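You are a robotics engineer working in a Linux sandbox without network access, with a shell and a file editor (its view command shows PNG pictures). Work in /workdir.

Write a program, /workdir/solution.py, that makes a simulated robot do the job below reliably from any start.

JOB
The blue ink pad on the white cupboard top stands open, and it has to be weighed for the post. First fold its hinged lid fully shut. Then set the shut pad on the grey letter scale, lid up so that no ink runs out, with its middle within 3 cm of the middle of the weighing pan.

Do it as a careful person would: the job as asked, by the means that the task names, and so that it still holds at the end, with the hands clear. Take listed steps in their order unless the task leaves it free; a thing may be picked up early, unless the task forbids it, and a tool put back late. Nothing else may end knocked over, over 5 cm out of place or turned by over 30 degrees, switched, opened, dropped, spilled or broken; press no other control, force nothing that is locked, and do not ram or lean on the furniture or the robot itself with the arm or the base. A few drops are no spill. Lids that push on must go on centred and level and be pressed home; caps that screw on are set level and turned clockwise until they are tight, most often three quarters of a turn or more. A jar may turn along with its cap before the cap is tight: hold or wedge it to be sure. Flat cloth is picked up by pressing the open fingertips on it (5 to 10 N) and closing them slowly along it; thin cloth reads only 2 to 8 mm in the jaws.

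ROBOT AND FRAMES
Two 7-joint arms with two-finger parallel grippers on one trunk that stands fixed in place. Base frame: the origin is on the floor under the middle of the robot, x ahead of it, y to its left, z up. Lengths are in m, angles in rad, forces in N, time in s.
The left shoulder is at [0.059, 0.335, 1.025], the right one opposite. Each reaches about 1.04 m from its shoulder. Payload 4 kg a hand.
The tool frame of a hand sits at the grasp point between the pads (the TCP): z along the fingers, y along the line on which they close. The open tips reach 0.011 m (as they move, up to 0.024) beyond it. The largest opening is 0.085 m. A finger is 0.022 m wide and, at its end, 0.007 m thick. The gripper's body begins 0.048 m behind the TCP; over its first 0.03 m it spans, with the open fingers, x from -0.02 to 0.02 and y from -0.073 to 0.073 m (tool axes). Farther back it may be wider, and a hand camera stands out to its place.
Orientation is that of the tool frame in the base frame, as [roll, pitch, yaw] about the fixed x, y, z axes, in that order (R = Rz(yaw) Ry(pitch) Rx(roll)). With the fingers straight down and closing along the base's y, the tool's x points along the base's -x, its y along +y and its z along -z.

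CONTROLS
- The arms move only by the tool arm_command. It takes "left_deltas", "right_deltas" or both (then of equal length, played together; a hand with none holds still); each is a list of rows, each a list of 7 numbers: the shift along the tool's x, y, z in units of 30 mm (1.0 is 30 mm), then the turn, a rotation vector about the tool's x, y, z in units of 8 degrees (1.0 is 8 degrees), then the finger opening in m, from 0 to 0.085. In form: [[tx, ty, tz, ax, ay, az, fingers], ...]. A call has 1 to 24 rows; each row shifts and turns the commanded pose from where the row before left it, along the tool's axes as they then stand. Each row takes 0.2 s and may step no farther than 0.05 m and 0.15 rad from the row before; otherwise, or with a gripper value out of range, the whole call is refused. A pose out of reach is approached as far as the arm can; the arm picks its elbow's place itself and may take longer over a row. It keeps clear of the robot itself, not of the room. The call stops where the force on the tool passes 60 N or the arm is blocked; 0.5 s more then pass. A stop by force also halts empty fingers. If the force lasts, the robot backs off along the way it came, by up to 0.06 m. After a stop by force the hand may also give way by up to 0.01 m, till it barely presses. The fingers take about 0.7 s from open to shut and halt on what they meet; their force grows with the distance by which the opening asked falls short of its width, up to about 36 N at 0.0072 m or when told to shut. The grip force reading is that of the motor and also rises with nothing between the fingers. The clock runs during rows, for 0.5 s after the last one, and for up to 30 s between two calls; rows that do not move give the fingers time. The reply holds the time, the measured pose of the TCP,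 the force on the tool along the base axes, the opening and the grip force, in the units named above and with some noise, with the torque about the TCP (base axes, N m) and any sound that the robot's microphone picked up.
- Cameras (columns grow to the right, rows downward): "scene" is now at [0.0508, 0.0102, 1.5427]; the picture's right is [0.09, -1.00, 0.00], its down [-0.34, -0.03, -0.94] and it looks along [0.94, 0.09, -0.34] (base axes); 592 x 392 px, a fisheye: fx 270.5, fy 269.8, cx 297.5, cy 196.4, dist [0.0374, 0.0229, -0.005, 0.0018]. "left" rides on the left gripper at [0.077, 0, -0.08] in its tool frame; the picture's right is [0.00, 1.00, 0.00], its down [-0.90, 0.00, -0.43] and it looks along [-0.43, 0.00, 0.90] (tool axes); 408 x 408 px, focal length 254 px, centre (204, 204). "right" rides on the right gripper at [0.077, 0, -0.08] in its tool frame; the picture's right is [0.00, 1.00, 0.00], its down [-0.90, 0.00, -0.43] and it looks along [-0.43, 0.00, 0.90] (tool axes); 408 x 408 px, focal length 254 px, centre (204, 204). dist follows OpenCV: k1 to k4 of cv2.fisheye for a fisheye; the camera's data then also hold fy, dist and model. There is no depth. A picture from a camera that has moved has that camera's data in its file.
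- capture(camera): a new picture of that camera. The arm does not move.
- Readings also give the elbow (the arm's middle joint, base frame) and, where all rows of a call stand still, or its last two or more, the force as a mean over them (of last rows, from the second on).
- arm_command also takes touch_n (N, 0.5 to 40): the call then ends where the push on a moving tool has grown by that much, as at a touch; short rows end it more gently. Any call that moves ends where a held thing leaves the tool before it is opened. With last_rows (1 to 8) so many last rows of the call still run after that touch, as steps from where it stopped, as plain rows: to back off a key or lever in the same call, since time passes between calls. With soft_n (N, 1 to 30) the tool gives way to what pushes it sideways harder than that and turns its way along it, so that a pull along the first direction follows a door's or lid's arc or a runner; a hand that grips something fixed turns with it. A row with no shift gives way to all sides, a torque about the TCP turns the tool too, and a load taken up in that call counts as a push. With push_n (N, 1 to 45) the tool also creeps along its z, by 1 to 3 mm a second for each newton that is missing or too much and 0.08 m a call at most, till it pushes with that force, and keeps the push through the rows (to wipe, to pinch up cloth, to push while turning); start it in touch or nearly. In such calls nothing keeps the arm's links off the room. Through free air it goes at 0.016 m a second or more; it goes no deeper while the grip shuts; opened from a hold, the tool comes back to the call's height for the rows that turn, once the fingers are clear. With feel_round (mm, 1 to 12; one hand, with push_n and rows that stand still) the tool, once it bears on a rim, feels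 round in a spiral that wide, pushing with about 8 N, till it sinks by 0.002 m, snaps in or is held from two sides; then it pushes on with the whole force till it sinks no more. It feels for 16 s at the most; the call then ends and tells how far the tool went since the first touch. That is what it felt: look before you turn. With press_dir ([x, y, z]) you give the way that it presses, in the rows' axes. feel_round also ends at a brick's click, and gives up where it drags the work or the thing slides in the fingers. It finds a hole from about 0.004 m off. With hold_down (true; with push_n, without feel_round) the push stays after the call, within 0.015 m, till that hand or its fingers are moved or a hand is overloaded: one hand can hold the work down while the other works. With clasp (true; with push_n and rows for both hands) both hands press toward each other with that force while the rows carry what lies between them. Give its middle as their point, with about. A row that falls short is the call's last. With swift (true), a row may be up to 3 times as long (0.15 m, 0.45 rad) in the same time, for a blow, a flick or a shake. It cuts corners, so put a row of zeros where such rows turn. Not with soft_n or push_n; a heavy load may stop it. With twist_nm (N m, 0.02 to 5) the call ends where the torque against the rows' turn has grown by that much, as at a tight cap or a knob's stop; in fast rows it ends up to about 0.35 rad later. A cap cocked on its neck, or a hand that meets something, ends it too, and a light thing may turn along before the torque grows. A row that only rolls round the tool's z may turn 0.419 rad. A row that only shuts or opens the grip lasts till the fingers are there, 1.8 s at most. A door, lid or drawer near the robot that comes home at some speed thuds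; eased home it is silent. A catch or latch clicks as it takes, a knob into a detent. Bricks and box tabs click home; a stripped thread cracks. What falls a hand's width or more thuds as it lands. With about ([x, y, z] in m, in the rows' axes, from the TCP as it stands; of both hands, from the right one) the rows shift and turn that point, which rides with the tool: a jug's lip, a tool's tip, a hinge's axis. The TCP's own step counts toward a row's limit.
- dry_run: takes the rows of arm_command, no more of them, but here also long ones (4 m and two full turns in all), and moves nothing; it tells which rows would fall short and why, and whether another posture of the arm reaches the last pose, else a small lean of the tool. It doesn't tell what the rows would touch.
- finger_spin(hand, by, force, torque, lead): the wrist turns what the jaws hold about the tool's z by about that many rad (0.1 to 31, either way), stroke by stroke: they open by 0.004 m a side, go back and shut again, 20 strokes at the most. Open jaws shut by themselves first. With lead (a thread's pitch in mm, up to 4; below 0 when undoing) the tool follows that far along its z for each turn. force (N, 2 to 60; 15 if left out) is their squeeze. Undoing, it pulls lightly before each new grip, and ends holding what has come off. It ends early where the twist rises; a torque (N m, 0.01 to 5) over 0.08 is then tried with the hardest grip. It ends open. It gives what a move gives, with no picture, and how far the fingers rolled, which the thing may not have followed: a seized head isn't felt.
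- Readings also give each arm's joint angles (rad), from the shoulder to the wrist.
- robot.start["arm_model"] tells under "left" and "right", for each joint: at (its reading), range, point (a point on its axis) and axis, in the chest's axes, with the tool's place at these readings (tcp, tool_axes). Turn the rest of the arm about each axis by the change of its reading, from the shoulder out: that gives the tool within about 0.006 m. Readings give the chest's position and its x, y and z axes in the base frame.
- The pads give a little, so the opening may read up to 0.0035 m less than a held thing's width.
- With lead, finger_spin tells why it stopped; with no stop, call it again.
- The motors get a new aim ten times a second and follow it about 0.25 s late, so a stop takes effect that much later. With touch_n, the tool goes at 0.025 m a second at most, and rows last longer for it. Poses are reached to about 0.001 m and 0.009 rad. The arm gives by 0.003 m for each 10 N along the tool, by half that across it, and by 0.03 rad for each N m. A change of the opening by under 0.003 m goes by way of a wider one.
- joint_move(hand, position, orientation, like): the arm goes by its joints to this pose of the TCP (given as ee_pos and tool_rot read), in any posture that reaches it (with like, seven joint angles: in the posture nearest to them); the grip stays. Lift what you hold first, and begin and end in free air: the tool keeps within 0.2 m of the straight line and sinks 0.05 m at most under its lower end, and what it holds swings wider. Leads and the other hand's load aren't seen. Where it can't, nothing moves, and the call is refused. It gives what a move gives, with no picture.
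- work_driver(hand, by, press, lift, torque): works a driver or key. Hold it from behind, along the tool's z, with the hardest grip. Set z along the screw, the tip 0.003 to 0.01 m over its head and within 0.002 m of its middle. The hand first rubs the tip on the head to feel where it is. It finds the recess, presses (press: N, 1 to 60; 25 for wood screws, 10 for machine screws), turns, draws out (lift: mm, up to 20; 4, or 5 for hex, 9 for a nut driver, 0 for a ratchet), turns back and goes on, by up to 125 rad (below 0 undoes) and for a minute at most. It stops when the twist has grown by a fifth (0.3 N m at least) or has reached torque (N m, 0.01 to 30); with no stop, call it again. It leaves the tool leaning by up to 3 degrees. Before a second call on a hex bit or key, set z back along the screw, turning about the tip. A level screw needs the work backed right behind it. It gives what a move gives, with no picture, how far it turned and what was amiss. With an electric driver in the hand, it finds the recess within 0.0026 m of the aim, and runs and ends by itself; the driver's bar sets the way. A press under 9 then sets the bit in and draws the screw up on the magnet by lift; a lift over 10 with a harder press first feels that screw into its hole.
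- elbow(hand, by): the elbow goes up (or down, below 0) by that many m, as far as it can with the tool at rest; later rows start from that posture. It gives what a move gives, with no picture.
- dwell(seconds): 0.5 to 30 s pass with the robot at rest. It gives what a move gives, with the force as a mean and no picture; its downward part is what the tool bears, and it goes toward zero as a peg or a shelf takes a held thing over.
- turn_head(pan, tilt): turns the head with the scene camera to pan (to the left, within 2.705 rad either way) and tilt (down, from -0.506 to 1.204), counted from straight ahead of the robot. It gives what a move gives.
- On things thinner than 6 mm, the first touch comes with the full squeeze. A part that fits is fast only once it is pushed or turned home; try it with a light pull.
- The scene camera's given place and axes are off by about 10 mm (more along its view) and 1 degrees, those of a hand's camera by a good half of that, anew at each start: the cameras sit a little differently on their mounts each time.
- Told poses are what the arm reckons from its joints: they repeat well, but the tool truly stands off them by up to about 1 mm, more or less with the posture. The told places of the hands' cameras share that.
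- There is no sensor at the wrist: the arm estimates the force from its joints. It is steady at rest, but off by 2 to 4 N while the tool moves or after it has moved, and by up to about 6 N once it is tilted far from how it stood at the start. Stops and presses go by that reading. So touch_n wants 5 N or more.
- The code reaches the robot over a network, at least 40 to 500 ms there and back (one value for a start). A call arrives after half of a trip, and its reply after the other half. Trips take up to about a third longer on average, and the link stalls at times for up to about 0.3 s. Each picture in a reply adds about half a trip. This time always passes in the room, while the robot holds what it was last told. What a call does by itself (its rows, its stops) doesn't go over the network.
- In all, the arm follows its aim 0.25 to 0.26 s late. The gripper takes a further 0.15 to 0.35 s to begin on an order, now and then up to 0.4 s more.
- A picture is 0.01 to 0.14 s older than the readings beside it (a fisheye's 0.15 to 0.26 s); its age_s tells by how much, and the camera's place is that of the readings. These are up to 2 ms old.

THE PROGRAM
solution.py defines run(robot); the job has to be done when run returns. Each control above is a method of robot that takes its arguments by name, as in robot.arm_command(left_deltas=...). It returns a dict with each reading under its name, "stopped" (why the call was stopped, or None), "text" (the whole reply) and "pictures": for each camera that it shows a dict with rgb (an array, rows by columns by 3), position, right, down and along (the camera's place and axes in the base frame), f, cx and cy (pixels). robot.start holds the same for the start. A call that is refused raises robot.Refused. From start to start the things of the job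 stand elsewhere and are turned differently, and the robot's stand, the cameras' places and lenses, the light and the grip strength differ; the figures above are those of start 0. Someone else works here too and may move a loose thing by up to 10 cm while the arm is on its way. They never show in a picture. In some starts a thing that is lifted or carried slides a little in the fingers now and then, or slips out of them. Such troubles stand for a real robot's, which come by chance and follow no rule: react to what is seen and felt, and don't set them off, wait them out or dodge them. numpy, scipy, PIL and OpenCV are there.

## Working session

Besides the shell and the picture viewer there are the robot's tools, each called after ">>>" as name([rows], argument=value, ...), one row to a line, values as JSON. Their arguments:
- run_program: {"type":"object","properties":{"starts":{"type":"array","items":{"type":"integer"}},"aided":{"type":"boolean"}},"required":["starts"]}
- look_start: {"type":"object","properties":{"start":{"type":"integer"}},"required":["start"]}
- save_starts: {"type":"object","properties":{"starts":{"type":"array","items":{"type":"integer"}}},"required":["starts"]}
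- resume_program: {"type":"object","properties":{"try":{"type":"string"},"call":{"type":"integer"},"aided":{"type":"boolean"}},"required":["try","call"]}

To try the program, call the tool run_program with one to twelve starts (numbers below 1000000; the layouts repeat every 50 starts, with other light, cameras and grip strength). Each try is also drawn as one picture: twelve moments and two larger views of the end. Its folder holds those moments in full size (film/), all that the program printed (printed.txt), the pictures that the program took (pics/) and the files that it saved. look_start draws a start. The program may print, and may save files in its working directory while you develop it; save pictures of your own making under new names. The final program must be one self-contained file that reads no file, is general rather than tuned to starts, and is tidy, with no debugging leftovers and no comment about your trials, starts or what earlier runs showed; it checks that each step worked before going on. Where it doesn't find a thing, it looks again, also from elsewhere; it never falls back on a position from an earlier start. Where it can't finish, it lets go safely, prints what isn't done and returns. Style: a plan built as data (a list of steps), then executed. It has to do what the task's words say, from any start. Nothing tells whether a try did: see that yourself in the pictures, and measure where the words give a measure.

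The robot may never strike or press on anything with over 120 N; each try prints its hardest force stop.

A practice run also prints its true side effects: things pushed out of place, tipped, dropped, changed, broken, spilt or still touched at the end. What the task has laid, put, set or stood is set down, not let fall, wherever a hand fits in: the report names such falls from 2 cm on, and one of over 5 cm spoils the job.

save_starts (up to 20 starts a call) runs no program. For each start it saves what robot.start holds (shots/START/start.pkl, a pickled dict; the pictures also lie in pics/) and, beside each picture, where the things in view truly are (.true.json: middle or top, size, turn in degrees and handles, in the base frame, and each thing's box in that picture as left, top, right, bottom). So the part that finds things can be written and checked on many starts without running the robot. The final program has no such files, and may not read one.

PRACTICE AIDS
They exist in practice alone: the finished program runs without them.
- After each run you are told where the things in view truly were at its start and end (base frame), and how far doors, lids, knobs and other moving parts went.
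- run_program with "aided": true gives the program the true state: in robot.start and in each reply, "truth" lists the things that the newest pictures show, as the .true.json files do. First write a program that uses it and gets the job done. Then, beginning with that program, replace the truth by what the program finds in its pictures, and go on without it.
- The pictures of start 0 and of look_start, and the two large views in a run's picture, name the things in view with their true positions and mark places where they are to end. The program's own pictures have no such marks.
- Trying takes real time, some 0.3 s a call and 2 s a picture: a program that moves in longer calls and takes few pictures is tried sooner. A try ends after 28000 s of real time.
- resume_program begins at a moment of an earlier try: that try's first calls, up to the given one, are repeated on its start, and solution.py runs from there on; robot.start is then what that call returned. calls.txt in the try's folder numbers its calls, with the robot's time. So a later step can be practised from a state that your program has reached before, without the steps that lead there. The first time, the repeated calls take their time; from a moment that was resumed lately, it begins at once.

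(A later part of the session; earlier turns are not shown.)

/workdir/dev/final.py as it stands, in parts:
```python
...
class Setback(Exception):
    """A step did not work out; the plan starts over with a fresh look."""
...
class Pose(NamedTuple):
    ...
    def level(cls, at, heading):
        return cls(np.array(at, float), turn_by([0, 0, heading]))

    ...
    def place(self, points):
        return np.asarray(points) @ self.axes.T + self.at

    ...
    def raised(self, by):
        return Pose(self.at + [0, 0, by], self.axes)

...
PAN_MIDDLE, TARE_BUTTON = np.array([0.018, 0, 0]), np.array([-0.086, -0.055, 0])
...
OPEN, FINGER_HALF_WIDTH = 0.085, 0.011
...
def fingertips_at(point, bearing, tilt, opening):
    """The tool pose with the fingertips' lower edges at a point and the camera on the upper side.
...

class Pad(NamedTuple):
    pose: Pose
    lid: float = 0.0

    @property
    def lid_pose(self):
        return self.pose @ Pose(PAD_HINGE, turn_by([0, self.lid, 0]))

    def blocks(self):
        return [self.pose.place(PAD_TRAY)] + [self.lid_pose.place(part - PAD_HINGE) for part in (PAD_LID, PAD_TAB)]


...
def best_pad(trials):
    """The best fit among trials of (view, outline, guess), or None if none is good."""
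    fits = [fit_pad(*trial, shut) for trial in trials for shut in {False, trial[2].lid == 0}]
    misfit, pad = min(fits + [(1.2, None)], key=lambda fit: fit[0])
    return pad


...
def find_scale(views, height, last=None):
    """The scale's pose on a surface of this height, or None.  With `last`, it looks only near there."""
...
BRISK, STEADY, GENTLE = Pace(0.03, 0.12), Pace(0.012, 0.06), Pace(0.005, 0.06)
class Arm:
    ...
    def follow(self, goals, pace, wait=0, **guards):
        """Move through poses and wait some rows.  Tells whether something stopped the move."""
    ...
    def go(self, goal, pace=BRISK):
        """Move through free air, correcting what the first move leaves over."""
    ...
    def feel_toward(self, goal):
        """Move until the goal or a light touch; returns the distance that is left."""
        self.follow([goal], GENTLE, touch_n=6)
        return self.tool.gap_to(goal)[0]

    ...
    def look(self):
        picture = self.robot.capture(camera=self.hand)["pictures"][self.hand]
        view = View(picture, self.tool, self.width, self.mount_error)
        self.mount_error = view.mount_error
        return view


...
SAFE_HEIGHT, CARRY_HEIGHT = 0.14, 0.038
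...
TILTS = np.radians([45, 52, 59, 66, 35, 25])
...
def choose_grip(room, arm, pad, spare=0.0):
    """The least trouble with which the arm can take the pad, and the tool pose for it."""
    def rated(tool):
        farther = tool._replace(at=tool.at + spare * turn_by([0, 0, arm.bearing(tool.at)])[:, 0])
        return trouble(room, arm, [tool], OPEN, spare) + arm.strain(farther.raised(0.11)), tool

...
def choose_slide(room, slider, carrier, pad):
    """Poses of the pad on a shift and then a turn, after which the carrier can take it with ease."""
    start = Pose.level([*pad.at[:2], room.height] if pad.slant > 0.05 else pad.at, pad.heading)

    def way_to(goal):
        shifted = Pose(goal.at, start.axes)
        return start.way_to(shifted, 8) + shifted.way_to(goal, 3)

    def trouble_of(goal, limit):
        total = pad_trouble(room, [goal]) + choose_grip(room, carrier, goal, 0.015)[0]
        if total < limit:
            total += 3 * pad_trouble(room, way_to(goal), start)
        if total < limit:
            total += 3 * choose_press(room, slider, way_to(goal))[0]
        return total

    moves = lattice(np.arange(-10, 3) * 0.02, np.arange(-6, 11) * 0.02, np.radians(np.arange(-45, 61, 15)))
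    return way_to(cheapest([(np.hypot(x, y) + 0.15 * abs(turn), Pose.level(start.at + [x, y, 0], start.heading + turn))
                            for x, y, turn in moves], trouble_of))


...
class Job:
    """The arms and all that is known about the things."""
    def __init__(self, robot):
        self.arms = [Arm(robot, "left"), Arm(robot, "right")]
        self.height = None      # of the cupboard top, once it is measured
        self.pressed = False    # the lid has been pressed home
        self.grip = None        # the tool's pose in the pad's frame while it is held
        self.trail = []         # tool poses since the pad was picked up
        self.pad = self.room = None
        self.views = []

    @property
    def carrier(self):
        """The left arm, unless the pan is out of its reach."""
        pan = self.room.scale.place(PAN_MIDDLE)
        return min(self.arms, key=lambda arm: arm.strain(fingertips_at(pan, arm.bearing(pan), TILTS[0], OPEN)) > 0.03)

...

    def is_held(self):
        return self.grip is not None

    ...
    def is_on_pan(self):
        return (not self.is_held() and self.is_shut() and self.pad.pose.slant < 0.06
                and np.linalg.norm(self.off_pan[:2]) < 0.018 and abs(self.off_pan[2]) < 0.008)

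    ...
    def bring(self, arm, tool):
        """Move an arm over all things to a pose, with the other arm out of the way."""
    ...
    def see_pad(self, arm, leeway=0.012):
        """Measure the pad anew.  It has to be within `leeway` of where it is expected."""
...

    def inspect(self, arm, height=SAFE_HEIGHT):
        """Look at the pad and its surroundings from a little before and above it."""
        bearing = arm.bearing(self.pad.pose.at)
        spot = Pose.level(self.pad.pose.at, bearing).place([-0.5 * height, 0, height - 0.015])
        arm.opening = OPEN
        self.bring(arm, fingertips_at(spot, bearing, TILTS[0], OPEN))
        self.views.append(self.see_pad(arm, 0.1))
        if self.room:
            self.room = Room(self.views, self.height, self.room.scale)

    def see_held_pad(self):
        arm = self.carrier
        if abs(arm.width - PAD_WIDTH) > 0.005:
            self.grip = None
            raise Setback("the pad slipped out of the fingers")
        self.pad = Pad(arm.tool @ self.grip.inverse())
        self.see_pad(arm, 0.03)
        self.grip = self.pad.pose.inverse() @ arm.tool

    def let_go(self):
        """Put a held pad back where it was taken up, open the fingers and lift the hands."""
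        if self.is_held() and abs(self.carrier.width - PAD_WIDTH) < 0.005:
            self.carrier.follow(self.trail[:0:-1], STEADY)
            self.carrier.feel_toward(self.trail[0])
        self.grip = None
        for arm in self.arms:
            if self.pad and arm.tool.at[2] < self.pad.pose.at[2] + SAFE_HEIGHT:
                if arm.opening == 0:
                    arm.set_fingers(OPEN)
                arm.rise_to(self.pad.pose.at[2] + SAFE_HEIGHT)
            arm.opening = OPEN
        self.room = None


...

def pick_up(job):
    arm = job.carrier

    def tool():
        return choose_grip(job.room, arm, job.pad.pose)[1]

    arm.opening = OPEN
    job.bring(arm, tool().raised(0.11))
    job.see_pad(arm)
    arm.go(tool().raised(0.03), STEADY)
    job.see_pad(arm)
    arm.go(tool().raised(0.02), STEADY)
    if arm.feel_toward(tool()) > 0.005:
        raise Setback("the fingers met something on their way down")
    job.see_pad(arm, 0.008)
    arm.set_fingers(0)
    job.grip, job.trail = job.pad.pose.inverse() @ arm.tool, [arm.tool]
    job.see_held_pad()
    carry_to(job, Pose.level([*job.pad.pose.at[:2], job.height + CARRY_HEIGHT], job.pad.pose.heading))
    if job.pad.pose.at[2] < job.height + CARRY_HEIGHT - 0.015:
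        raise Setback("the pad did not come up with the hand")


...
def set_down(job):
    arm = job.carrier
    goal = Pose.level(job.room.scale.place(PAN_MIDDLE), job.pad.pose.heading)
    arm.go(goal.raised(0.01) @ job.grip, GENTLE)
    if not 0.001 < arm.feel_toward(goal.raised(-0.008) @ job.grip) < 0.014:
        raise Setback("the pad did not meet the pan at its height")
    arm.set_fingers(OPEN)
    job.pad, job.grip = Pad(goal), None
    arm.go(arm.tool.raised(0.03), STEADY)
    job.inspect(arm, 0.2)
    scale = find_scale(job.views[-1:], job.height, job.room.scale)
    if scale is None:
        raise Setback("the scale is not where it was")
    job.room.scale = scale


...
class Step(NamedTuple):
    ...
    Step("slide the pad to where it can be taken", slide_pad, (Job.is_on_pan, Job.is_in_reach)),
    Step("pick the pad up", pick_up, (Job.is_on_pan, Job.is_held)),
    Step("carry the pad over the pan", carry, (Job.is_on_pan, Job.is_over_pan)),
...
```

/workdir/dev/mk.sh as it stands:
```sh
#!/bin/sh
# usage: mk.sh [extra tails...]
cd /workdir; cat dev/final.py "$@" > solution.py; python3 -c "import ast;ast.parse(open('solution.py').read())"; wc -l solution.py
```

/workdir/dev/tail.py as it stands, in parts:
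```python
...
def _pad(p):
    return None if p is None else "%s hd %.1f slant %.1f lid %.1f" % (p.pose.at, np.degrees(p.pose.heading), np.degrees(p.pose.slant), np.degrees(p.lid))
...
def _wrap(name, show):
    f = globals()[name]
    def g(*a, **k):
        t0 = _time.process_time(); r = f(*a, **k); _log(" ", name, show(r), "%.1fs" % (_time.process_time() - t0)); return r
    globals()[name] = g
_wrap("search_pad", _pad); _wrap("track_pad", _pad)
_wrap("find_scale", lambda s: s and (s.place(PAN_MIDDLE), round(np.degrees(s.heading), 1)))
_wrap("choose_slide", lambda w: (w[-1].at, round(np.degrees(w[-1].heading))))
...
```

```bash
cd /workdir && wc -l dev/final.py; cut -c1-210 runs/011_start52/log.txt | sed -e 's/np.float64//g' | awk 'NR<=150'
```

```text
950 dev/final.py
   0.0 STEP find the pad and the scale
  17.2    move left [0.6044 0.1694 1.1656] err 1.0mm 0.001 F [1.6, -1.8, 0.8] w 0.0853 q [ 0.5  0.3  0.2  1.3  0.1  1.1 -0.4]  
  17.2 mount left [-0.0018 -0.0062  0.0012  0.0072 -0.0093  0.0066]
  17.2 look 0 left ('truth', [0.736, -0.154, 0.807], 0.0, 0, 95.1)
  20.2    move right [ 0.6047 -0.1705  1.1655] err 0.9mm 0.003 F [-0.4, -0.8, 0.0] w 0.0853 q [ 0.5  0.3  0.1  1.3  0.1  1.1 -0.4]  
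  20.2 mount right [-0.0038 -0.002   0.0002  0.0008  0.0117  0.0076]
  20.2 look 1 right ('truth', [0.736, -0.154, 0.807], 0.0, 0, 95.1)
  22.2    move left [0.7156 0.1712 1.1649] err 1.6mm 0.006 F [2.4, 0.3, 0.8] w 0.0853 q [ 0.4  0.6  0.1  0.8  0.   1.3 -0.3]  
  23.1    move left [0.7142 0.1703 1.1648] err 0.5mm 0.004 F [2.0, -0.9, 0.7] w 0.0853 q [ 0.4  0.6  0.1  0.8  0.   1.3 -0.3]  
  23.1 look 2 left ('truth', [0.736, -0.154, 0.807], 0.0, 0, 95.1)
  24.7    move right [ 0.7146 -0.1699  1.1645] err 0.3mm 0.003 F [-1.1, -1.5, -0.4] w 0.0853 q [ 0.4  0.6  0.1  0.8  0.   1.3 -0.3]  
  24.7 look 3 right ('truth', [0.736, -0.154, 0.807], 0.0, 0, 95.1)
  24.7   search_pad [ 0.7353 -0.1522  0.8046] hd -0.3 slant 0.0 lid 94.5 3.2s
  31.4    move left [0.5556 0.3599 1.115 ] err 1.1mm 0.008 F [0.6, -1.2, 0.2] w 0.0853 q [ 0.1  0.1  0.2  1.7 -0.1  0.9  0.1]  
  34.0    move right [ 0.6194 -0.1834  1.0449] err 0.3mm 0.003 F [-0.6, -1.9, -0.7] w 0.0853 q [ 0.2  0.2 -0.   1.9 -0.   0.2  0. ]  
  34.0 look 4 right ('truth', [0.736, -0.154, 0.807], 0.0, 0, 95.1)
  34.0   track_pad [ 0.7366 -0.1531  0.7982] hd -0.1 slant 0.0 lid 95.9 0.1s
  35.8    move right [ 0.6691 -0.1709  0.9387] err 0.2mm 0.005 F [-1.2, -0.9, -1.5] w 0.0853 q [ 0.2  0.5 -0.   1.9 -0.  -0.1  0. ]  
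  35.8 look 5 right ('truth', [0.736, -0.154, 0.807], 0.0, 0, 95.1)
  35.8   track_pad [ 0.7372 -0.1535  0.7996] hd 0.1 slant 0.0 lid 95.1 0.1s
  35.8   find_scale (array([0.7596, 0.0742, 0.8176]), (-0.3)) 1.9s
  35.8 STEP fold the lid down
  35.8   choose_sweep 45 0.0s
  41.1    move right [ 0.794  -0.1543  0.9553] err 1.9mm 0.005 F [0.8, -1.2, 0.3] w 0.0099 q [ 0.6  0.7  0.4  1.4 -0.2  0.3 -0.2]  
  42.0    move right [ 0.7957 -0.1537  0.954 ] err 0.7mm 0.005 F [0.4, -1.4, -0.3] w 0.0099 q [ 0.6  0.8  0.4  1.4 -0.2  0.3 -0.2]  
  43.5    move right [ 0.7949 -0.1536  0.933 ] err 1.0mm 0.007 F [0.3, -0.6, -1.9] w 0.0099 q [ 0.6  0.8  0.4  1.4 -0.2  0.2 -0.2]  
  51.4    move right [ 0.7005 -0.1541  0.8607] err 1.2mm 0.004 F [-0.4, 0.4, -0.3] w 0.0099 q [ 0.7  0.8  0.4  1.8 -0.2 -0.1 -0.3] {'touch_n': 10} 
  53.1    move right [ 0.7003 -0.1539  0.9397] err 0.3mm 0.004 F [0.7, -0.1, -1.5] w 0.0853 q [ 0.7  0.6  0.5  1.8 -0.2  0.1 -0.2]  
  54.5    move right [ 0.67   -0.171   0.9403] err 0.7mm 0.008 F [-0.6, -0.8, 1.0] w 0.0853 q [ 0.3  0.5  0.   1.9  0.  -0.  -0. ]  
  54.5 look 6 right ('truth', [0.787, -0.177, 0.807], 0.0, 0, -0.0)
  54.5   track_pad [ 0.7872 -0.1761  0.7992] hd 0.0 slant 0.6 lid 0.0 0.1s
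  54.5 STEP press the lid fully shut
  57.1    move right [ 0.7829 -0.1755  0.9392] err 1.1mm 0.006 F [-1.0, -2.7, -1.1] w 0.0701 q [ 0.5  0.7  0.4  1.5 -0.1  0.2 -0.2]  
  58.1    move right [ 0.7844 -0.1772  0.8853] err 1.3mm 0.003 F [1.3, -1.7, -1.8] w 0.0701 q [ 0.5  0.8  0.3  1.5 -0.1  0.1 -0.2]  
  58.1 look 7 right ('truth', [0.787, -0.177, 0.807], 0.0, 0, -0.0)
  58.1   track_pad [ 0.7874 -0.1762  0.8006] hd 0.0 slant 0.9 lid 0.0 0.1s
  59.9    move right [ 0.7839 -0.1763  0.8471] err 1.0mm 0.009 F [-0.1, -1.9, 0.3] w 0.0701 q [ 0.5  0.9  0.3  1.6 -0.1 -0.  -0.2]  
  61.8    move right [ 0.785  -0.1755  0.836 ] err 10.0mm 0.005 F [-0.1, -1.0, 0.8] w 0.0701 q [ 0.5  0.9  0.3  1.6 -0.1 -0.  -0.2] {'touch_n': 6} stopped in row 5 (right hand): the force on the tool changed by
  63.2    move right [ 0.784  -0.1771  0.9397] err 2.1mm 0.002 F [-2.1, -1.2, -1.8] w 0.0853 q [ 0.5  0.7  0.4  1.5 -0.1  0.2 -0.2]  
  64.1    move right [ 0.786  -0.1754  0.9411] err 1.1mm 0.000 F [-2.4, -2.0, -2.2] w 0.0853 q [ 0.5  0.7  0.4  1.5 -0.1  0.2 -0.2]  
  66.1    move right [ 0.7187 -0.19    0.9413] err 1.1mm 0.008 F [-1.6, -1.2, -1.0] w 0.0853 q [ 0.2  0.6  0.   1.8 -0.   0.   0. ]  
  66.1 look 8 right ('truth', [0.788, -0.177, 0.807], 0.0, 0, -0.0)
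  66.1   track_pad [ 0.7891 -0.1767  0.7988] hd 0.5 slant 0.6 lid 0.0 0.1s
  66.1 STEP slide the pad to where it can be taken
  66.1   choose_slide (array([ 0.7691, -0.1567,  0.7988]), 16) 0.1s
  68.6    move right [ 0.7854 -0.1762  0.9383] err 1.0mm 0.009 F [-1.4, 0.0, -0.8] w 0.0701 q [ 0.5  0.7  0.3  1.5 -0.1  0.2 -0.2]  
  70.4    move right [ 0.7851 -0.1781  0.8851] err 1.4mm 0.005 F [-0.3, -1.1, -1.3] w 0.0701 q [ 0.5  0.8  0.3  1.5 -0.1  0.1 -0.2]  
  70.4 look 9 right ('truth', [0.788, -0.177, 0.807], 0.0, 0, -0.0)
  70.4   track_pad [ 0.7888 -0.1767  0.8005] hd 0.3 slant 1.0 lid 0.0 0.1s
  72.3    move right [ 0.785  -0.1773  0.8476] err 0.6mm 0.007 F [-1.1, -1.9, -1.5] w 0.0701 q [ 0.5  0.9  0.3  1.6 -0.2  0.  -0.2]  
  74.2    move right [ 0.7864 -0.1768  0.8359] err 10.0mm 0.007 F [0.7, -0.7, -0.7] w 0.0701 q [ 0.5  0.9  0.3  1.6 -0.2 -0.  -0.2] {'touch_n': 6} stopped in row 5 (right hand): the force on the tool changed by
  77.7    move right [ 0.767  -0.1572  0.835 ] err 1.9mm 0.016 F [0.7, -1.3, 10.7] w 0.0713 q [ 0.2  0.9 -0.   1.6  0.1 -0.1 -0.1] {'push_n': 12} 
  79.1    move right [ 0.7658 -0.1583  0.9261] err 12.8mm 0.021 F [0.5, -0.8, -1.4] w 0.0853 q [ 0.2  0.7 -0.1  1.6  0.1  0.1 -0.1]  
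  79.9    move right [ 0.7666 -0.1567  0.9394] err 0.9mm 0.004 F [-0.7, -1.1, -0.7] w 0.0853 q [ 0.2  0.7 -0.1  1.6  0.1  0.1 -0.1]  
  81.4    move right [ 0.7008 -0.1738  0.939 ] err 0.6mm 0.008 F [-1.4, -0.7, -0.5] w 0.0853 q [ 0.2  0.6  0.   1.8  0.1 -0.  -0.1]  
  81.4 look 10 right ('truth', [0.772, -0.156, 0.807], 10.0, 0, -0.0)
  81.4   track_pad [ 0.7724 -0.1552  0.7989] hd 10.1 slant 0.6 lid 0.0 0.1s
  81.4   choose_slide (array([ 0.7524, -0.1552,  0.7989]), 10) 0.0s
  84.0    move right [ 0.7691 -0.1551  0.9389] err 0.8mm 0.007 F [-0.5, -0.9, -1.9] w 0.0704 q [ 0.3  0.7  0.1  1.5  0.1  0.1 -0.1]  
  85.0    move right [ 0.7695 -0.1564  0.8847] err 0.8mm 0.009 F [-2.5, -1.3, -0.1] w 0.0704 q [ 0.3  0.8  0.1  1.6  0.   0.  -0.2]  
  85.0 look 11 right ('truth', [0.772, -0.156, 0.807], 10.0, 0, -0.0)
  85.0   track_pad [ 0.7719 -0.155   0.8003] hd 10.1 slant 1.1 lid 0.0 0.1s
  86.8    move right [ 0.7685 -0.1554  0.8477] err 0.4mm 0.004 F [-0.2, -1.0, -0.8] w 0.0704 q [ 0.3  0.8  0.1  1.6  0.  -0.1 -0.2]  
  88.6    move right [ 0.769  -0.1555  0.8357] err 9.9mm 0.009 F [0.6, -1.7, 1.1] w 0.0704 q [ 0.3  0.9  0.1  1.6  0.  -0.1 -0.2] {'touch_n': 6} stopped in row 5 (right hand): the force on the tool changed by a
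  91.4    move right [ 0.7533 -0.1555  0.835 ] err 4.8mm 0.009 F [3.1, -2.7, 12.2] w 0.0707 q [ 0.4  0.8  0.1  1.7  0.  -0.2 -0.2] {'push_n': 12} 
  92.8    move right [ 0.7502 -0.1569  0.9277] err 11.7mm 0.021 F [-0.6, -1.0, 0.1] w 0.0853 q [ 0.3  0.7  0.1  1.6  0.   0.1 -0.1]  
  93.7    move right [ 0.7536 -0.155   0.9391] err 0.6mm 0.001 F [-1.7, -0.1, -0.3] w 0.0853 q [ 0.4  0.7  0.1  1.6  0.   0.1 -0.1]  
  94.9    move right [ 0.6846 -0.1719  0.9387] err 1.0mm 0.007 F [-1.0, -2.1, -1.2] w 0.0853 q [ 0.3  0.5  0.   1.9  0.1 -0.  -0.1]  
  94.9 look 12 right ('truth', [0.757, -0.156, 0.807], 10.0, 0, -0.0)
  94.9   track_pad [ 0.7578 -0.1556  0.7988] hd 9.9 slant 0.8 lid 0.0 0.1s
  94.9 STEP pick the pad up
  99.0    move right [ 0.5554 -0.3618  1.1146] err 2.0mm 0.006 F [-0.7, -0.8, -1.7] w 0.0853 q [-0.2  0.1 -0.1  1.6 -0.1  0.9  0.1]  
  99.9    move right [ 0.5544 -0.36    1.1151] err 0.3mm 0.004 F [-0.9, -1.3, -1.3] w 0.0853 q [-0.2  0.1 -0.1  1.6 -0.   0.9  0.1]  
 104.3    move left [ 0.7507 -0.1141  0.9391] err 0.8mm 0.004 F [1.5, -1.6, -2.1] w 0.0853 q [ 0.2  1.2 -0.4  0.5 -0.4  1.1  1.2]  
 105.3    move left [ 0.7509 -0.115   0.93  ] err 0.9mm 0.002 F [0.0, 0.7, -1.1] w 0.0853 q [ 0.2  1.2 -0.4  0.6 -0.4  1.1  1.2]  
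 105.3 look 13 left ('truth', [0.757, -0.156, 0.807], 10.0, 0, -0.0)
 105.3   track_pad [ 0.7581 -0.1575  0.8005] hd 9.8 slant 1.1 lid 0.0 0.1s
 108.5    move left [ 0.7503 -0.1172  0.8543] err 1.3mm 0.005 F [0.7, 0.6, -1.0] w 0.0853 q [ 0.2  1.2 -0.4  0.7 -0.4  0.9  1.3]  
 108.5 look 14 left ('truth', [0.757, -0.156, 0.807], 10.0, 0, -0.0)
 108.5   track_pad [ 0.7582 -0.157   0.8004] hd 9.8 slant 0.3 lid 0.0 0.1s
 110.4    move left [ 0.7516 -0.1166  0.8411] err 1.5mm 0.006 F [1.4, -0.3, -1.2] w 0.0853 q [ 0.2  1.3 -0.4  0.7 -0.4  0.9  1.3]  
 112.0    move left [ 0.7509 -0.1157  0.8435] err 1.2mm 0.002 F [0.4, -0.1, -0.5] w 0.0853 q [ 0.2  1.3 -0.4  0.7 -0.4  0.9  1.3]  
 113.6    move left [ 0.7514 -0.1171  0.8223] err 0.9mm 0.002 F [2.1, 0.1, 0.5] w 0.0853 q [ 0.2  1.3 -0.4  0.7 -0.4  0.9  1.3] {'touch_n': 6} 
 113.6 look 15 left ('truth', [0.757, -0.156, 0.807], 10.0, 0, -0.0)
 113.6   track_pad [ 0.7573 -0.1571  0.7995] hd 9.8 slant 0.2 lid 0.0 0.1s
 116.2    move left [ 0.7516 -0.1172  0.8228]  F [1.9, 0.5, 2.8] w 0.0719 q [ 0.2  1.3 -0.4  0.7 -0.4  0.9  1.3]  
 116.2 look 16 left ('truth', [0.759, -0.156, 0.807], 9.0, 0, -0.0)
 116.2   track_pad [ 0.7589 -0.1578  0.7995] hd 9.2 slant 0.3 lid 0.0 0.1s
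 118.2    move left [ 0.7518 -0.117   0.86  ] err 1.0mm 0.005 F [0.5, 0.8, -0.8] w 0.0719 q [ 0.2  1.2 -0.4  0.7 -0.4  0.9  1.3]  
 118.2 look 17 left ('truth', [0.759, -0.156, 0.845], 9.0, 0, 0.0)
 118.2   track_pad [ 0.7591 -0.1575  0.8372] hd 9.3 slant 0.3 lid 0.0 0.1s
 118.2 STEP carry the pad over the pan
 118.2   choose_route [(array([ 0.7593, -0.0417,  0.8376]), 33), (array([0.7596, 0.0742, 0.8376]), 57)] 0.1s
 120.2    move left [ 0.7429 -0.0607  0.8609] err 1.1mm 0.001 F [2.0, 1.4, -1.0] w 0.0719 q [ 0.1  1.1 -0.4  1.1 -0.5  0.6  1.3]  
 120.2 look 18 left ('truth', [0.759, -0.098, 0.846], 21.0, 0, 0.0)
 120.2   track_pad [ 0.7589 -0.0995  0.8385] hd 21.2 slant 0.1 lid 0.0 0.1s
 122.5    move left [ 0.7351 -0.0079  0.8608] err 1.2mm 0.004 F [-1.1, 0.0, 0.0] w 0.0 q [ 0.   1.  -0.4  1.3 -0.5  0.3  1.2]  stopped in row 5 (left hand): the held thing left the tool; the commanded pose is n
 122.5 SETBACK Setback('the pad slipped out of the fingers')
 125.0    move left [ 0.735  -0.0081  0.8604]  F [-0.9, 0.4, 0.2] w 0.0853 q [ 0.   1.  -0.4  1.3 -0.5  0.3  1.2]  
 126.4    move left [ 0.7348 -0.0077  0.9792] err 0.8mm 0.003 F [2.2, 1.7, 0.3] w 0.0853 q [ 0.1  0.8 -0.3  1.2 -0.5  0.6  1. ]  
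 126.4 STEP find the pad and the scale
 129.2    move left [0.6041 0.1693 1.1646] err 0.9mm 0.008 F [2.2, -1.5, -1.4] w 0.0853 q [ 0.7  0.3  0.4  1.3  0.   1.1 -0.3]  
 129.2 look 19 left ('truth', [0.762, -0.08, 0.807], 22.0, 0, -0.0)
 131.5    move right [ 0.6059 -0.1696  1.1639] err 1.7mm 0.010 F [0.2, -0.5, 0.7] w 0.0853 q [ 0.3  0.3 -0.2  1.2  0.3  1.2 -0.5]  
 132.3    move right [ 0.6051 -0.17    1.165 ] err 0.6mm 0.006 F [0.5, -1.0, 0.5] w 0.0853 q [ 0.3  0.3 -0.2  1.3  0.3  1.2 -0.5]  
 132.3 look 20 right ('truth', [0.762, -0.08, 0.807], 22.0, 0, -0.0)
 134.0    move left [0.715  0.1698 1.1648] err 0.5mm 0.006 F [2.7, -2.1, 0.5] w 0.0853 q [ 0.5  0.6  0.4  0.8 -0.1  1.3 -0.2]  
 134.0 look 21 left ('truth', [0.762, -0.08, 0.807], 22.0, 0, -0.0)
 135.7    move right [ 0.7147 -0.1707  1.1653] err 0.9mm 0.006 F [-0.3, -0.8, 0.2] w 0.0853 q [ 0.2  0.6 -0.2  0.8  0.2  1.3 -0.4]  
 135.7 look 22 right ('truth', [0.762, -0.08, 0.807], 22.0, 0, -0.0)
 135.7   search_pad [ 0.7612 -0.078   0.8025] hd 21.3 slant 2.3 lid 0.0 3.0s
 141.4    move left [0.554  0.3597 1.1146] err 0.7mm 0.011 F [4.3, -0.9, -1.2] w 0.0853 q [ 0.3  0.1  0.4  1.7 -0.1  0.9  0.2]  
 143.7    move right [ 0.6958 -0.101   0.9425] err 1.1mm 0.007 F [-0.1, -0.4, -0.9] w 0.0853 q [ 0.3  0.6 -0.   1.8  0.4  0.  -0.4]  
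 143.7 look 23 right ('truth', [0.762, -0.08, 0.807], 22.0, 0, -0.0)
 143.7   track_pad [ 0.763  -0.079   0.7989] hd 21.7 slant 0.4 lid 0.0 0.1s
 143.7   find_scale (array([0.7598, 0.0767, 0.8176]), (0.4)) 1.8s
 143.7 STEP slide the pad to where it can be taken
 143.7   choose_slide (array([ 0.763 , -0.099 ,  0.7989]), 22) 0.0s
 147.8    move right [ 0.7599 -0.0818  0.9388] err 1.2mm 0.006 F [1.1, -0.6, -1.7] w 0.0704 q [ 0.2  0.7 -0.2  1.5  0.4  0.2 -0.3]  
 149.0    move right [ 0.7591 -0.08    0.8847] err 0.9mm 0.008 F [-1.1, -2.3, -0.6] w 0.0704 q [ 0.3  0.8 -0.1  1.5  0.4  0.  -0.3]  
 149.0 look 24 right ('truth', [0.762, -0.08, 0.807], 22.0, 0, -0.0)
 149.0   track_pad [ 0.762  -0.0791  0.8006] hd 21.6 slant 0.9 lid 0.0 0.1s
 150.8    move right [ 0.7594 -0.0801  0.8473] err 1.0mm 0.002 F [-2.0, -3.0, 0.5] w 0.0704 q [ 0.3  0.9 -0.1  1.6  0.4 -0.  -0.4]  
 152.6    move right [ 0.76   -0.0805  0.8358] err 9.8mm 0.007 F [-1.8, -1.3, 2.2] w 0.0704 q [ 0.3  0.9 -0.   1.6  0.4 -0.1 -0.4] {'touch_n': 6} stopped in row 5 (right hand): the force on the tool changed by 
 155.4    move right [ 0.7612 -0.0961  0.8348] err 4.8mm 0.017 F [-0.6, 2.9, 12.1] w 0.0716 q [ 0.3  0.9 -0.   1.6  0.4 -0.1 -0.3] {'push_n': 12} 
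 156.9    move right [ 0.7598 -0.0996  0.9264] err 13.1mm 0.019 F [-1.6, -0.9, -1.2] w 0.0853 q [ 0.2  0.7 -0.2  1.5  0.4  0.1 -0.3]  
 157.7    move right [ 0.7615 -0.0961  0.9399] err 1.0mm 0.003 F [-0.8, -1.1, -2.0] w 0.0853 q [ 0.2  0.7 -0.2  1.5  0.4  0.1 -0.3]  
 158.9    move right [ 0.696  -0.1212  0.9392] err 0.6mm 0.003 F [-0.4, -1.7, -1.2] w 0.0853 q [ 0.3  0.6 -0.   1.8  0.4  0.  -0.4]  
 158.9 look 25 right ('truth', [0.763, -0.093, 0.807], 21.0, 0, -0.0)
 158.9   track_pad [ 0.7636 -0.0924  0.7991] hd 21.2 slant 0.7 lid 0.0 0.1s
 158.9 STEP pick the pad up
 162.7    move right [ 0.5527 -0.3591  1.1148] err 2.1mm 0.006 F [-0.1, -0.7, -1.3] w 0.0853 q [-0.4  0.1 -0.3  1.7  0.   0.9  0.1]  
 163.6    move right [ 0.5559 -0.3599  1.1155] err 1.5mm 0.005 F [-0.6, -0.8, -0.6] w 0.0853 q [-0.4  0.1 -0.3  1.6  0.   0.9  0.1]  
 164.4    move right [ 0.5544 -0.3602  1.1148] err 0.3mm 0.006 F [-0.2, -0.8, -0.6] w 0.0853 q [-0.4  0.1 -0.3  1.6  0.   0.9  0.1]  
 168.6    move left [ 0.7492 -0.0531  0.9373] err 1.9mm 0.007 F [1.2, 0.8, -0.9] w 0.0853 q [ 0.2  1.  -0.2  1.  -0.7  0.8  1.3]  
 169.4    move left [ 0.7494 -0.0534  0.9398] err 1.0mm 0.007 F [1.8, 1.6, -0.9] w 0.0853 q [ 0.2  1.  -0.2  1.  -0.7  0.8  1.3]  
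 170.2    move left [ 0.7487 -0.0537  0.9302] err 1.0mm 0.006 F [0.9, 1.0, 0.1] w 0.0853 q [ 0.2  1.  -0.2  1.  -0.7  0.8  1.3]  
 170.2 look 26 left ('truth', [0.763, -0.093, 0.807], 21.0, 0, -0.0)
 170.2   track_pad [ 0.7639 -0.0937  0.8006] hd 21.0 slant 2.1 lid 0.0 0.1s
 172.6    move left [ 0.7495 -0.0561  0.8538] err 0.5mm 0.006 F [0.3, 0.0, -0.7] w 0.0853 q [ 0.2  1.1 -0.2  1.  -0.7  0.7  1.4]  
 172.6 look 27 left ('truth', [0.763, -0.093, 0.807], 21.0, 0, -0.0)
 172.6   track_pad [ 0.7635 -0.0942  0.7995] hd 21.2 slant 0.2 lid 0.0 0.1s
 174.0    move left [ 0.7493 -0.0546  0.8424] err 1.5mm 0.010 F [0.4, 1.8, -1.2] w 0.0853 q [ 0.2  1.1 -0.2  1.  -0.7  0.7  1.4]  
 174.8    move left [ 0.7474 -0.056   0.8421] err 1.2mm 0.002 F [0.1, 0.2, -1.1] w 0.0853 q [ 0.2  1.1 -0.2  1.1 -0.7  0.6  1.5]  
 176.5    move left [ 0.7492 -0.0559  0.8212] err 0.9mm 0.002 F [1.3, 0.4, 0.3] w 0.0853 q [ 0.2  1.1 -0.3  1.1 -0.7  0.6  1.5] {'touch_n': 6} 
 176.5 look 28 left ('truth', [0.763, -0.093, 0.807], 21.0, 0, -0.0)
 176.5   track_pad [ 0.7631 -0.0939  0.7994] hd 21.2 slant 0.2 lid 0.0 0.1s
 178.6    move left [ 0.7493 -0.0556  0.8212]  F [0.8, 0.5, -0.8] w 0.0719 q [ 0.2  1.1 -0.3  1.1 -0.7  0.6  1.5]  
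 178.6 look 29 left ('truth', [0.764, -0.093, 0.807], 21.0, 0, -0.0)
 178.6   track_pad [ 0.764  -0.0944  0.7995] hd 20.6 slant 0.4 lid 0.0 0.1s
```

View /workdir/runs/011_start52/film.png

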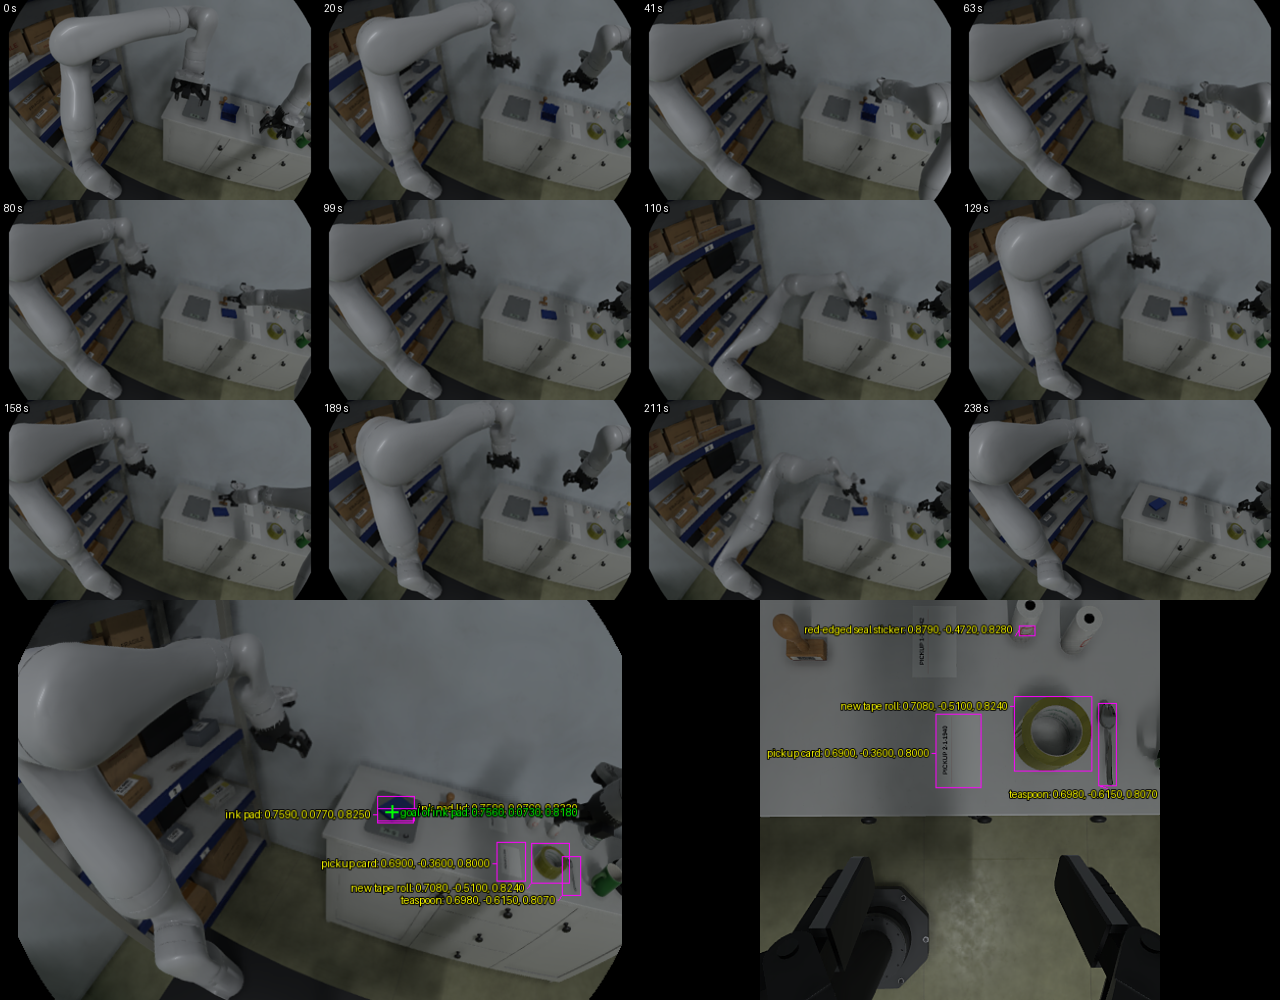

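```bash
cd /workdir && cut -c1-190 runs/011_start52/log.txt | sed -e 's/np.float64//g' | awk 'NR>150 && NR<156'; echo ....; cut -c1-190 runs/011_start66/log.txt | sed -e 's/np.float64//g' | grep -A60 "STEP pick"; grep -E "find_scale|choose" runs/011_start66/log.txt
```

```text
 180.4    move left [ 0.7487 -0.0562  0.8598] err 1.0mm 0.001 F [1.7, 0.2, 0.0] w 0.0663 q [ 0.2  1.1 -0.2  1.  -0.7  0.7  1.4]  
 180.4 SETBACK Setback('the pad slipped out of the fingers')
 182.2    move left [ 0.7489 -0.055   0.8591]  F [1.4, -0.9, 0.9] w 0.0853 q [ 0.2  1.1 -0.2  1.  -0.7  0.7  1.4]  
 183.5    move left [ 0.7485 -0.0554  0.9392] err 0.6mm 0.001 F [0.0, 0.9, -1.8] w 0.0853 q [ 0.2  1.  -0.2  1.  -0.6  0.8  1.3]  
 183.5 STEP find the pad and the scale
....
  78.2 STEP pick the pad up
  82.3    move right [ 0.5544 -0.3598  1.115 ] err 0.3mm 0.006 F [-0.2, 0.4, -0.3] w 0.0852 q [-0.4  0.1 -0.4  1.6  0.   0.9  0. ]  
  87.2    move left [ 0.7661 -0.1662  0.938 ] err 0.7mm 0.003 F [0.9, -1.4, 0.9] w 0.0852 q [ 0.3  1.2 -0.4  0.6 -0.3  0.9  0.9]  
  88.1    move left [ 0.7662 -0.1656  0.9297] err 0.4mm 0.004 F [1.8, -2.6, 2.1] w 0.0852 q [ 0.3  1.2 -0.4  0.6 -0.3  0.9  1. ]  
  88.1 look 11 left ('truth', [0.78, -0.204, 0.807], 20.0, 0, -0.0)
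  88.1   track_pad [ 0.778  -0.2058  0.7994] hd 19.6 slant 2.2 lid 0.0 0.1s
  90.5    move left [ 0.7648 -0.167   0.8525] err 0.7mm 0.005 F [-1.3, -2.3, 1.0] w 0.0852 q [ 0.3  1.3 -0.4  0.6 -0.2  0.8  1. ]  
  90.5 look 12 left ('truth', [0.78, -0.204, 0.807], 20.0, 0, -0.0)
  90.5   track_pad [ 0.7771 -0.2065  0.7985] hd 19.7 slant 0.9 lid 0.0 0.1s
  91.7    move left [ 0.7635 -0.1677  0.8421] err 0.9mm 0.004 F [-1.5, -1.6, 0.2] w 0.0852 q [ 0.3  1.3 -0.4  0.6 -0.3  0.7  1. ]  
  93.4    move left [ 0.7631 -0.1682  0.8208] err 0.5mm 0.004 F [-1.4, -3.0, 1.6] w 0.0852 q [ 0.3  1.3 -0.4  0.6 -0.3  0.7  1. ] {'touch_n': 6} 
  93.4 look 13 left ('truth', [0.78, -0.204, 0.807], 20.0, 0, -0.0)
  93.4   track_pad [ 0.7769 -0.2068  0.7982] hd 19.7 slant 0.5 lid 0.0 0.1s
  95.9    move left [ 0.7627 -0.1677  0.8212]  F [-0.5, -2.8, 0.7] w 0.072 q [ 0.3  1.3 -0.4  0.7 -0.3  0.7  1.1]  
  95.9 look 14 left ('truth', [0.779, -0.204, 0.807], 20.0, 0, -0.0)
  95.9   track_pad [ 0.7765 -0.2068  0.7987] hd 19.3 slant 1.0 lid 0.0 0.1s
  97.7    move left [ 0.763  -0.1676  0.8576] err 1.0mm 0.005 F [0.8, -1.0, -0.6] w 0.072 q [ 0.3  1.3 -0.4  0.7 -0.3  0.7  1. ]  
  97.7 look 15 left ('truth', [0.78, -0.204, 0.841], 20.0, 4, 0.3)
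  97.7   track_pad [ 0.7765 -0.2065  0.8328] hd 19.5 slant 4.8 lid 0.0 0.1s
  97.7 STEP carry the pad over the pan
  97.7   choose_route [(array([ 0.7285, -0.06  ,  0.8366]), 39), (array([0.7604, 0.0865, 0.8366]), 59)] 0.1s
 100.2    move left [ 0.7311 -0.0954  0.8586] err 0.9mm 0.004 F [1.3, -2.5, 0.9] w 0.072 q [ 0.1  1.1 -0.6  1.2 -0.4  0.3  1.2]  
 100.2 look 16 left ('truth', [0.755, -0.13, 0.844], 30.0, 0, 0.3)
 100.2   track_pad [ 0.7518 -0.133   0.8368] hd 29.0 slant 0.5 lid 0.0 0.1s
 102.5    move left [ 0.7009 -0.0276  0.8583] err 1.1mm 0.005 F [-0.4, -2.8, -0.6] w 0.072 q [-0.   1.  -0.7  1.6 -0.4 -0.   1.2]  
 102.5 look 17 left ('truth', [0.73, -0.057, 0.844], 40.0, 1, 0.3)
 102.5   track_pad [ 0.7281 -0.0605  0.8364] hd 39.0 slant 0.2 lid 0.0 0.1s
 104.7    move left [0.7117 0.0416 0.8575] err 1.3mm 0.003 F [-0.7, 0.0, -2.5] w 0.072 q [-0.1  1.  -0.7  1.7 -0.4 -0.2  1.1]  
 104.7 look 18 left ('truth', [0.746, 0.017, 0.843], 50.0, 1, 0.3)
 104.7   track_pad [0.7438 0.0133 0.8351] hd 49.2 slant 0.7 lid 0.0 0.0s
 106.8    move left [0.7236 0.1087 0.8592] err 0.8mm 0.007 F [0.5, 0.5, -0.5] w 0.072 q [-0.2  0.9 -0.7  1.8 -0.5 -0.3  1.1]  
 106.8 look 19 left ('truth', [0.762, 0.09, 0.845], 59.0, 0, 0.3)
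 106.8   track_pad [0.7603 0.0862 0.8376] hd 58.8 slant 0.4 lid 0.0 0.1s
 106.8 STEP set the pad on the middle of the pan
 108.4    move left [0.7244 0.1094 0.8488] err 1.3mm 0.003 F [-0.2, 0.2, 0.3] w 0.072 q [-0.2  1.  -0.7  1.8 -0.5 -0.3  1.1]  
 109.9    move left [0.724  0.1079 0.8397] err 9.8mm 0.006 F [1.8, 0.6, 0.1] w 0.072 q [-0.2  1.  -0.7  1.8 -0.4 -0.3  1.1] {'touch_n': 6} stopped in row 4 (left hand): the force on the tool
 111.5    move left [0.724  0.1091 0.8399]  F [1.6, 0.5, -0.7] w 0.0852 q [-0.2  1.  -0.7  1.8 -0.5 -0.3  1.1]  
 112.8    move left [0.7233 0.1086 0.8698] err 0.9mm 0.002 F [-0.2, -1.8, -0.7] w 0.0852 q [-0.2  0.9 -0.7  1.7 -0.5 -0.2  1.1]  
 114.0    move left [0.7235 0.1087 0.956 ] err 0.7mm 0.003 F [0.3, 1.3, 0.1] w 0.0852 q [-0.1  0.7 -0.5  1.7 -0.6  0.   1. ]  
 115.3    move left [0.666  0.1196 1.0171] err 0.4mm 0.008 F [-0.1, -0.3, 0.7] w 0.0852 q [ 0.5  0.4  0.2  1.8 -0.6  0.2  0.5]  
 115.3 look 20 left ('truth', [0.762, 0.091, 0.825], 59.0, 0, -0.0)
 115.3   track_pad [0.7609 0.0893 0.8192] hd 58.7 slant 0.9 lid 0.0 0.1s
 115.3   find_scale (array([0.7569, 0.0812, 0.8166]), (0.7)) 0.1s
 115.3 STEP move the hands clear
 119.6    move left [0.5541 0.36   1.1157] err 1.0mm 0.004 F [1.3, -2.0, 1.1] w 0.0852 q [ 0.5  0.1  0.7  1.7 -0.2  0.9  0.2]  
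  35.4   find_scale (array([0.7604, 0.0865, 0.8166]), np.float64(1.1)) 1.9s
  35.4   choose_sweep 45 0.0s
  61.1   choose_slide (array([ 0.7791, -0.2056,  0.7975]), 30) 0.3s
  97.7   choose_route [(array([ 0.7285, -0.06  ,  0.8366]), 39), (array([0.7604, 0.0865, 0.8366]), 59)] 0.1s
 115.3   find_scale (array([0.7569, 0.0812, 0.8166]), np.float64(0.7)) 0.1s
```

```bash
cd /workdir && python3 - <<'EOF'
s=open('dev/final.py').read()
def rep(a,b):
    global s
    assert s.count(a)==1,(s.count(a),a)
    s=s.replace(a,b)
rep('''    misfit, pad = min(fits + [(1.2, None)], key=lambda fit: fit[0])
    return pad
''','''    _, pad = min(fits + [(WORST_FIT, None)], key=lambda fit: fit[0])
    if pad and pad.pose.slant < LEAST_SLANT:
        return pad._replace(pose=Pose.level(pad.pose.at, pad.pose.heading))
    return pad
''')
rep('''class Pad(NamedTuple):''','''WORST_FIT = 1.2     # pixels
LEAST_SLANT = 0.07  # a pad that leans on the scale slants by twice this at least


class Pad(NamedTuple):''')
rep('''        farther = tool._replace(at=tool.at + spare * turn_by''','''        farther = tool._replace(at=tool.at + 2 * spare * turn_by''')
rep("choose_grip(room, carrier, goal, 0.015)","choose_grip(room, carrier, goal, 0.013)")
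rep("if pad.slant > 0.05 else","if pad.slant > LEAST_SLANT else")
rep('''        self.pad = self.room = None
        self.views = []
''','''        self.pad = self.room = None
        self.views = []         # since the last survey began
        self.pan_checked = False
''')
rep('''    def is_held(self):''','''    def is_pan_checked(self):
        return self.pan_checked

    def is_held(self):''')
rep("self.pad.pose.slant < 0.06","self.pad.pose.slant < LEAST_SLANT")
rep('''    def inspect(self, arm, height=SAFE_HEIGHT):
        """Look at the pad and its surroundings from a little before and above it."""
        bearing = arm.bearing(self.pad.pose.at)
        spot = Pose.level(self.pad.pose.at, bearing).place([-0.5 * height, 0, height - 0.015])
        arm.opening = OPEN
        self.bring(arm, fingertips_at(spot, bearing, TILTS[0], OPEN))
        self.views.append(self.see_pad(arm, 0.1))
''','''    def face(self, arm, point, height):
        """Aim a hand's camera at a point from a little before and above it."""
        bearing = arm.bearing(point)
        spot = Pose.level(point, bearing).place([-0.5 * height, 0, height - 0.015])
        arm.opening = OPEN
        self.bring(arm, fingertips_at(spot, bearing, TILTS[0], OPEN))

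    def inspect(self, arm, height=SAFE_HEIGHT):
        """Look at the pad and its surroundings."""
        self.face(arm, self.pad.pose.at, height)
        self.views.append(self.see_pad(arm, 0.1))
''')
rep('''    def see_held_pad(self):''','''    def see_scale(self, view):
        scale = find_scale([view], self.height, self.room.scale)
        if scale is None:
            raise Setback("the scale is not where it was expected")
        self.room.scale = scale

    def see_held_pad(self):''')
rep('''            self.carrier.follow(self.trail[:0:-1], STEADY)
            self.carrier.feel_toward(self.trail[0])
''','''            if not self.carrier.follow(self.trail[:0:-1], STEADY):
                self.carrier.feel_toward(self.trail[0])
''')
rep('''        self.room = None


# Where''','''        self.room, self.pan_checked = None, False


# Where''')
rep('''def pick_up(job):
    arm = job.carrier

    def tool():
        return choose_grip(job.room, arm, job.pad.pose)[1]
''','''def check_pan(job):
    job.face(job.carrier, job.room.scale.place(PAN_MIDDLE), 0.2)
    job.see_scale(job.carrier.look())
    job.pan_checked = True


def pick_up(job):
    arm = job.carrier

    def tool():
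        shortfall, pose = choose_grip(job.room, arm, job.pad.pose)
        if shortfall > 0.007:
            raise Setback("the hand has no room at the pad")
        return pose
''')
rep('''    arm.go(goal.raised(0.01) @ job.grip, GENTLE)
''','')
rep('''    scale = find_scale(job.views[-1:], job.height, job.room.scale)
    if scale is None:
        raise Setback("the scale is not where it was")
    job.room.scale = scale
''','''    job.see_scale(job.views[-1])
''')
rep('''    Step("pick the pad up"''','''    Step("measure the pan from close by", check_pan, (Job.is_pan_checked,)),
    Step("pick the pad up"''')
open('dev/final.py','w').write(s)
t=open('dev/tail.py').read()
t=t.replace('''_wrap("search_pad", _pad); _wrap("track_pad", _pad)''','''_FITS = []; _fit = fit_pad
def fit_pad(*a):
    r = _fit(*a); _FITS.append(r[0]); return r
def _padfit(p):
    m = min(_FITS + [9]); _FITS.clear(); return "%s fit %.2f" % (_pad(p), m)
_wrap("search_pad", _padfit); _wrap("track_pad", _padfit)''').replace("round(np.degrees(s.heading), 1)","float(round(np.degrees(s.heading), 1))")
open('dev/tail.py','w').write(t)
EOF
cat > dev/sum.py <<'EOF'
import sys,glob,re
for d in sorted(glob.glob('runs/%s_*'%sys.argv[1]),key=lambda d:int(d.split('start')[1])):
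    try: L=open(d+'/log.txt').read().split('\n')
    except FileNotFoundError: print(d,'no log'); continue
    fits=[float(m.group(1)) for l in L for m in [re.search(r'fit ([\d.]+)',l)] if m and 'None' not in l]
    steps=''.join({'find':'S','fold':'F','press':'P','slide':'l','measure':'m','pick':'K','carry':'C','set':'D','move':'.'}[l.split('STEP ')[1].split()[0]] if 'STEP' in l else '!' if 'SETBACK' in l else '~' if 'choose_slide' in l else '' for l in L)
    F=max(sum(float(x)**2 for x in m.group(1).split(','))**.5 for l in L for m in [re.search(r' F \[([^\]]*)\]',l)] if m)
    cpu=max(float(m.group(1)) for l in L for m in [re.search(r' ([\d.]+)s$',l)] if m)
    print(d,steps,'maxfit %.2f'%max(fits+[0]),'maxF %.0f'%F,'cpu',cpu,[l.split('Setback')[-1][2:50] for l in L if 'SETBACK' in l])
EOF
dev/mk.sh dev/tail.py
```

```text
1027 solution.py
```

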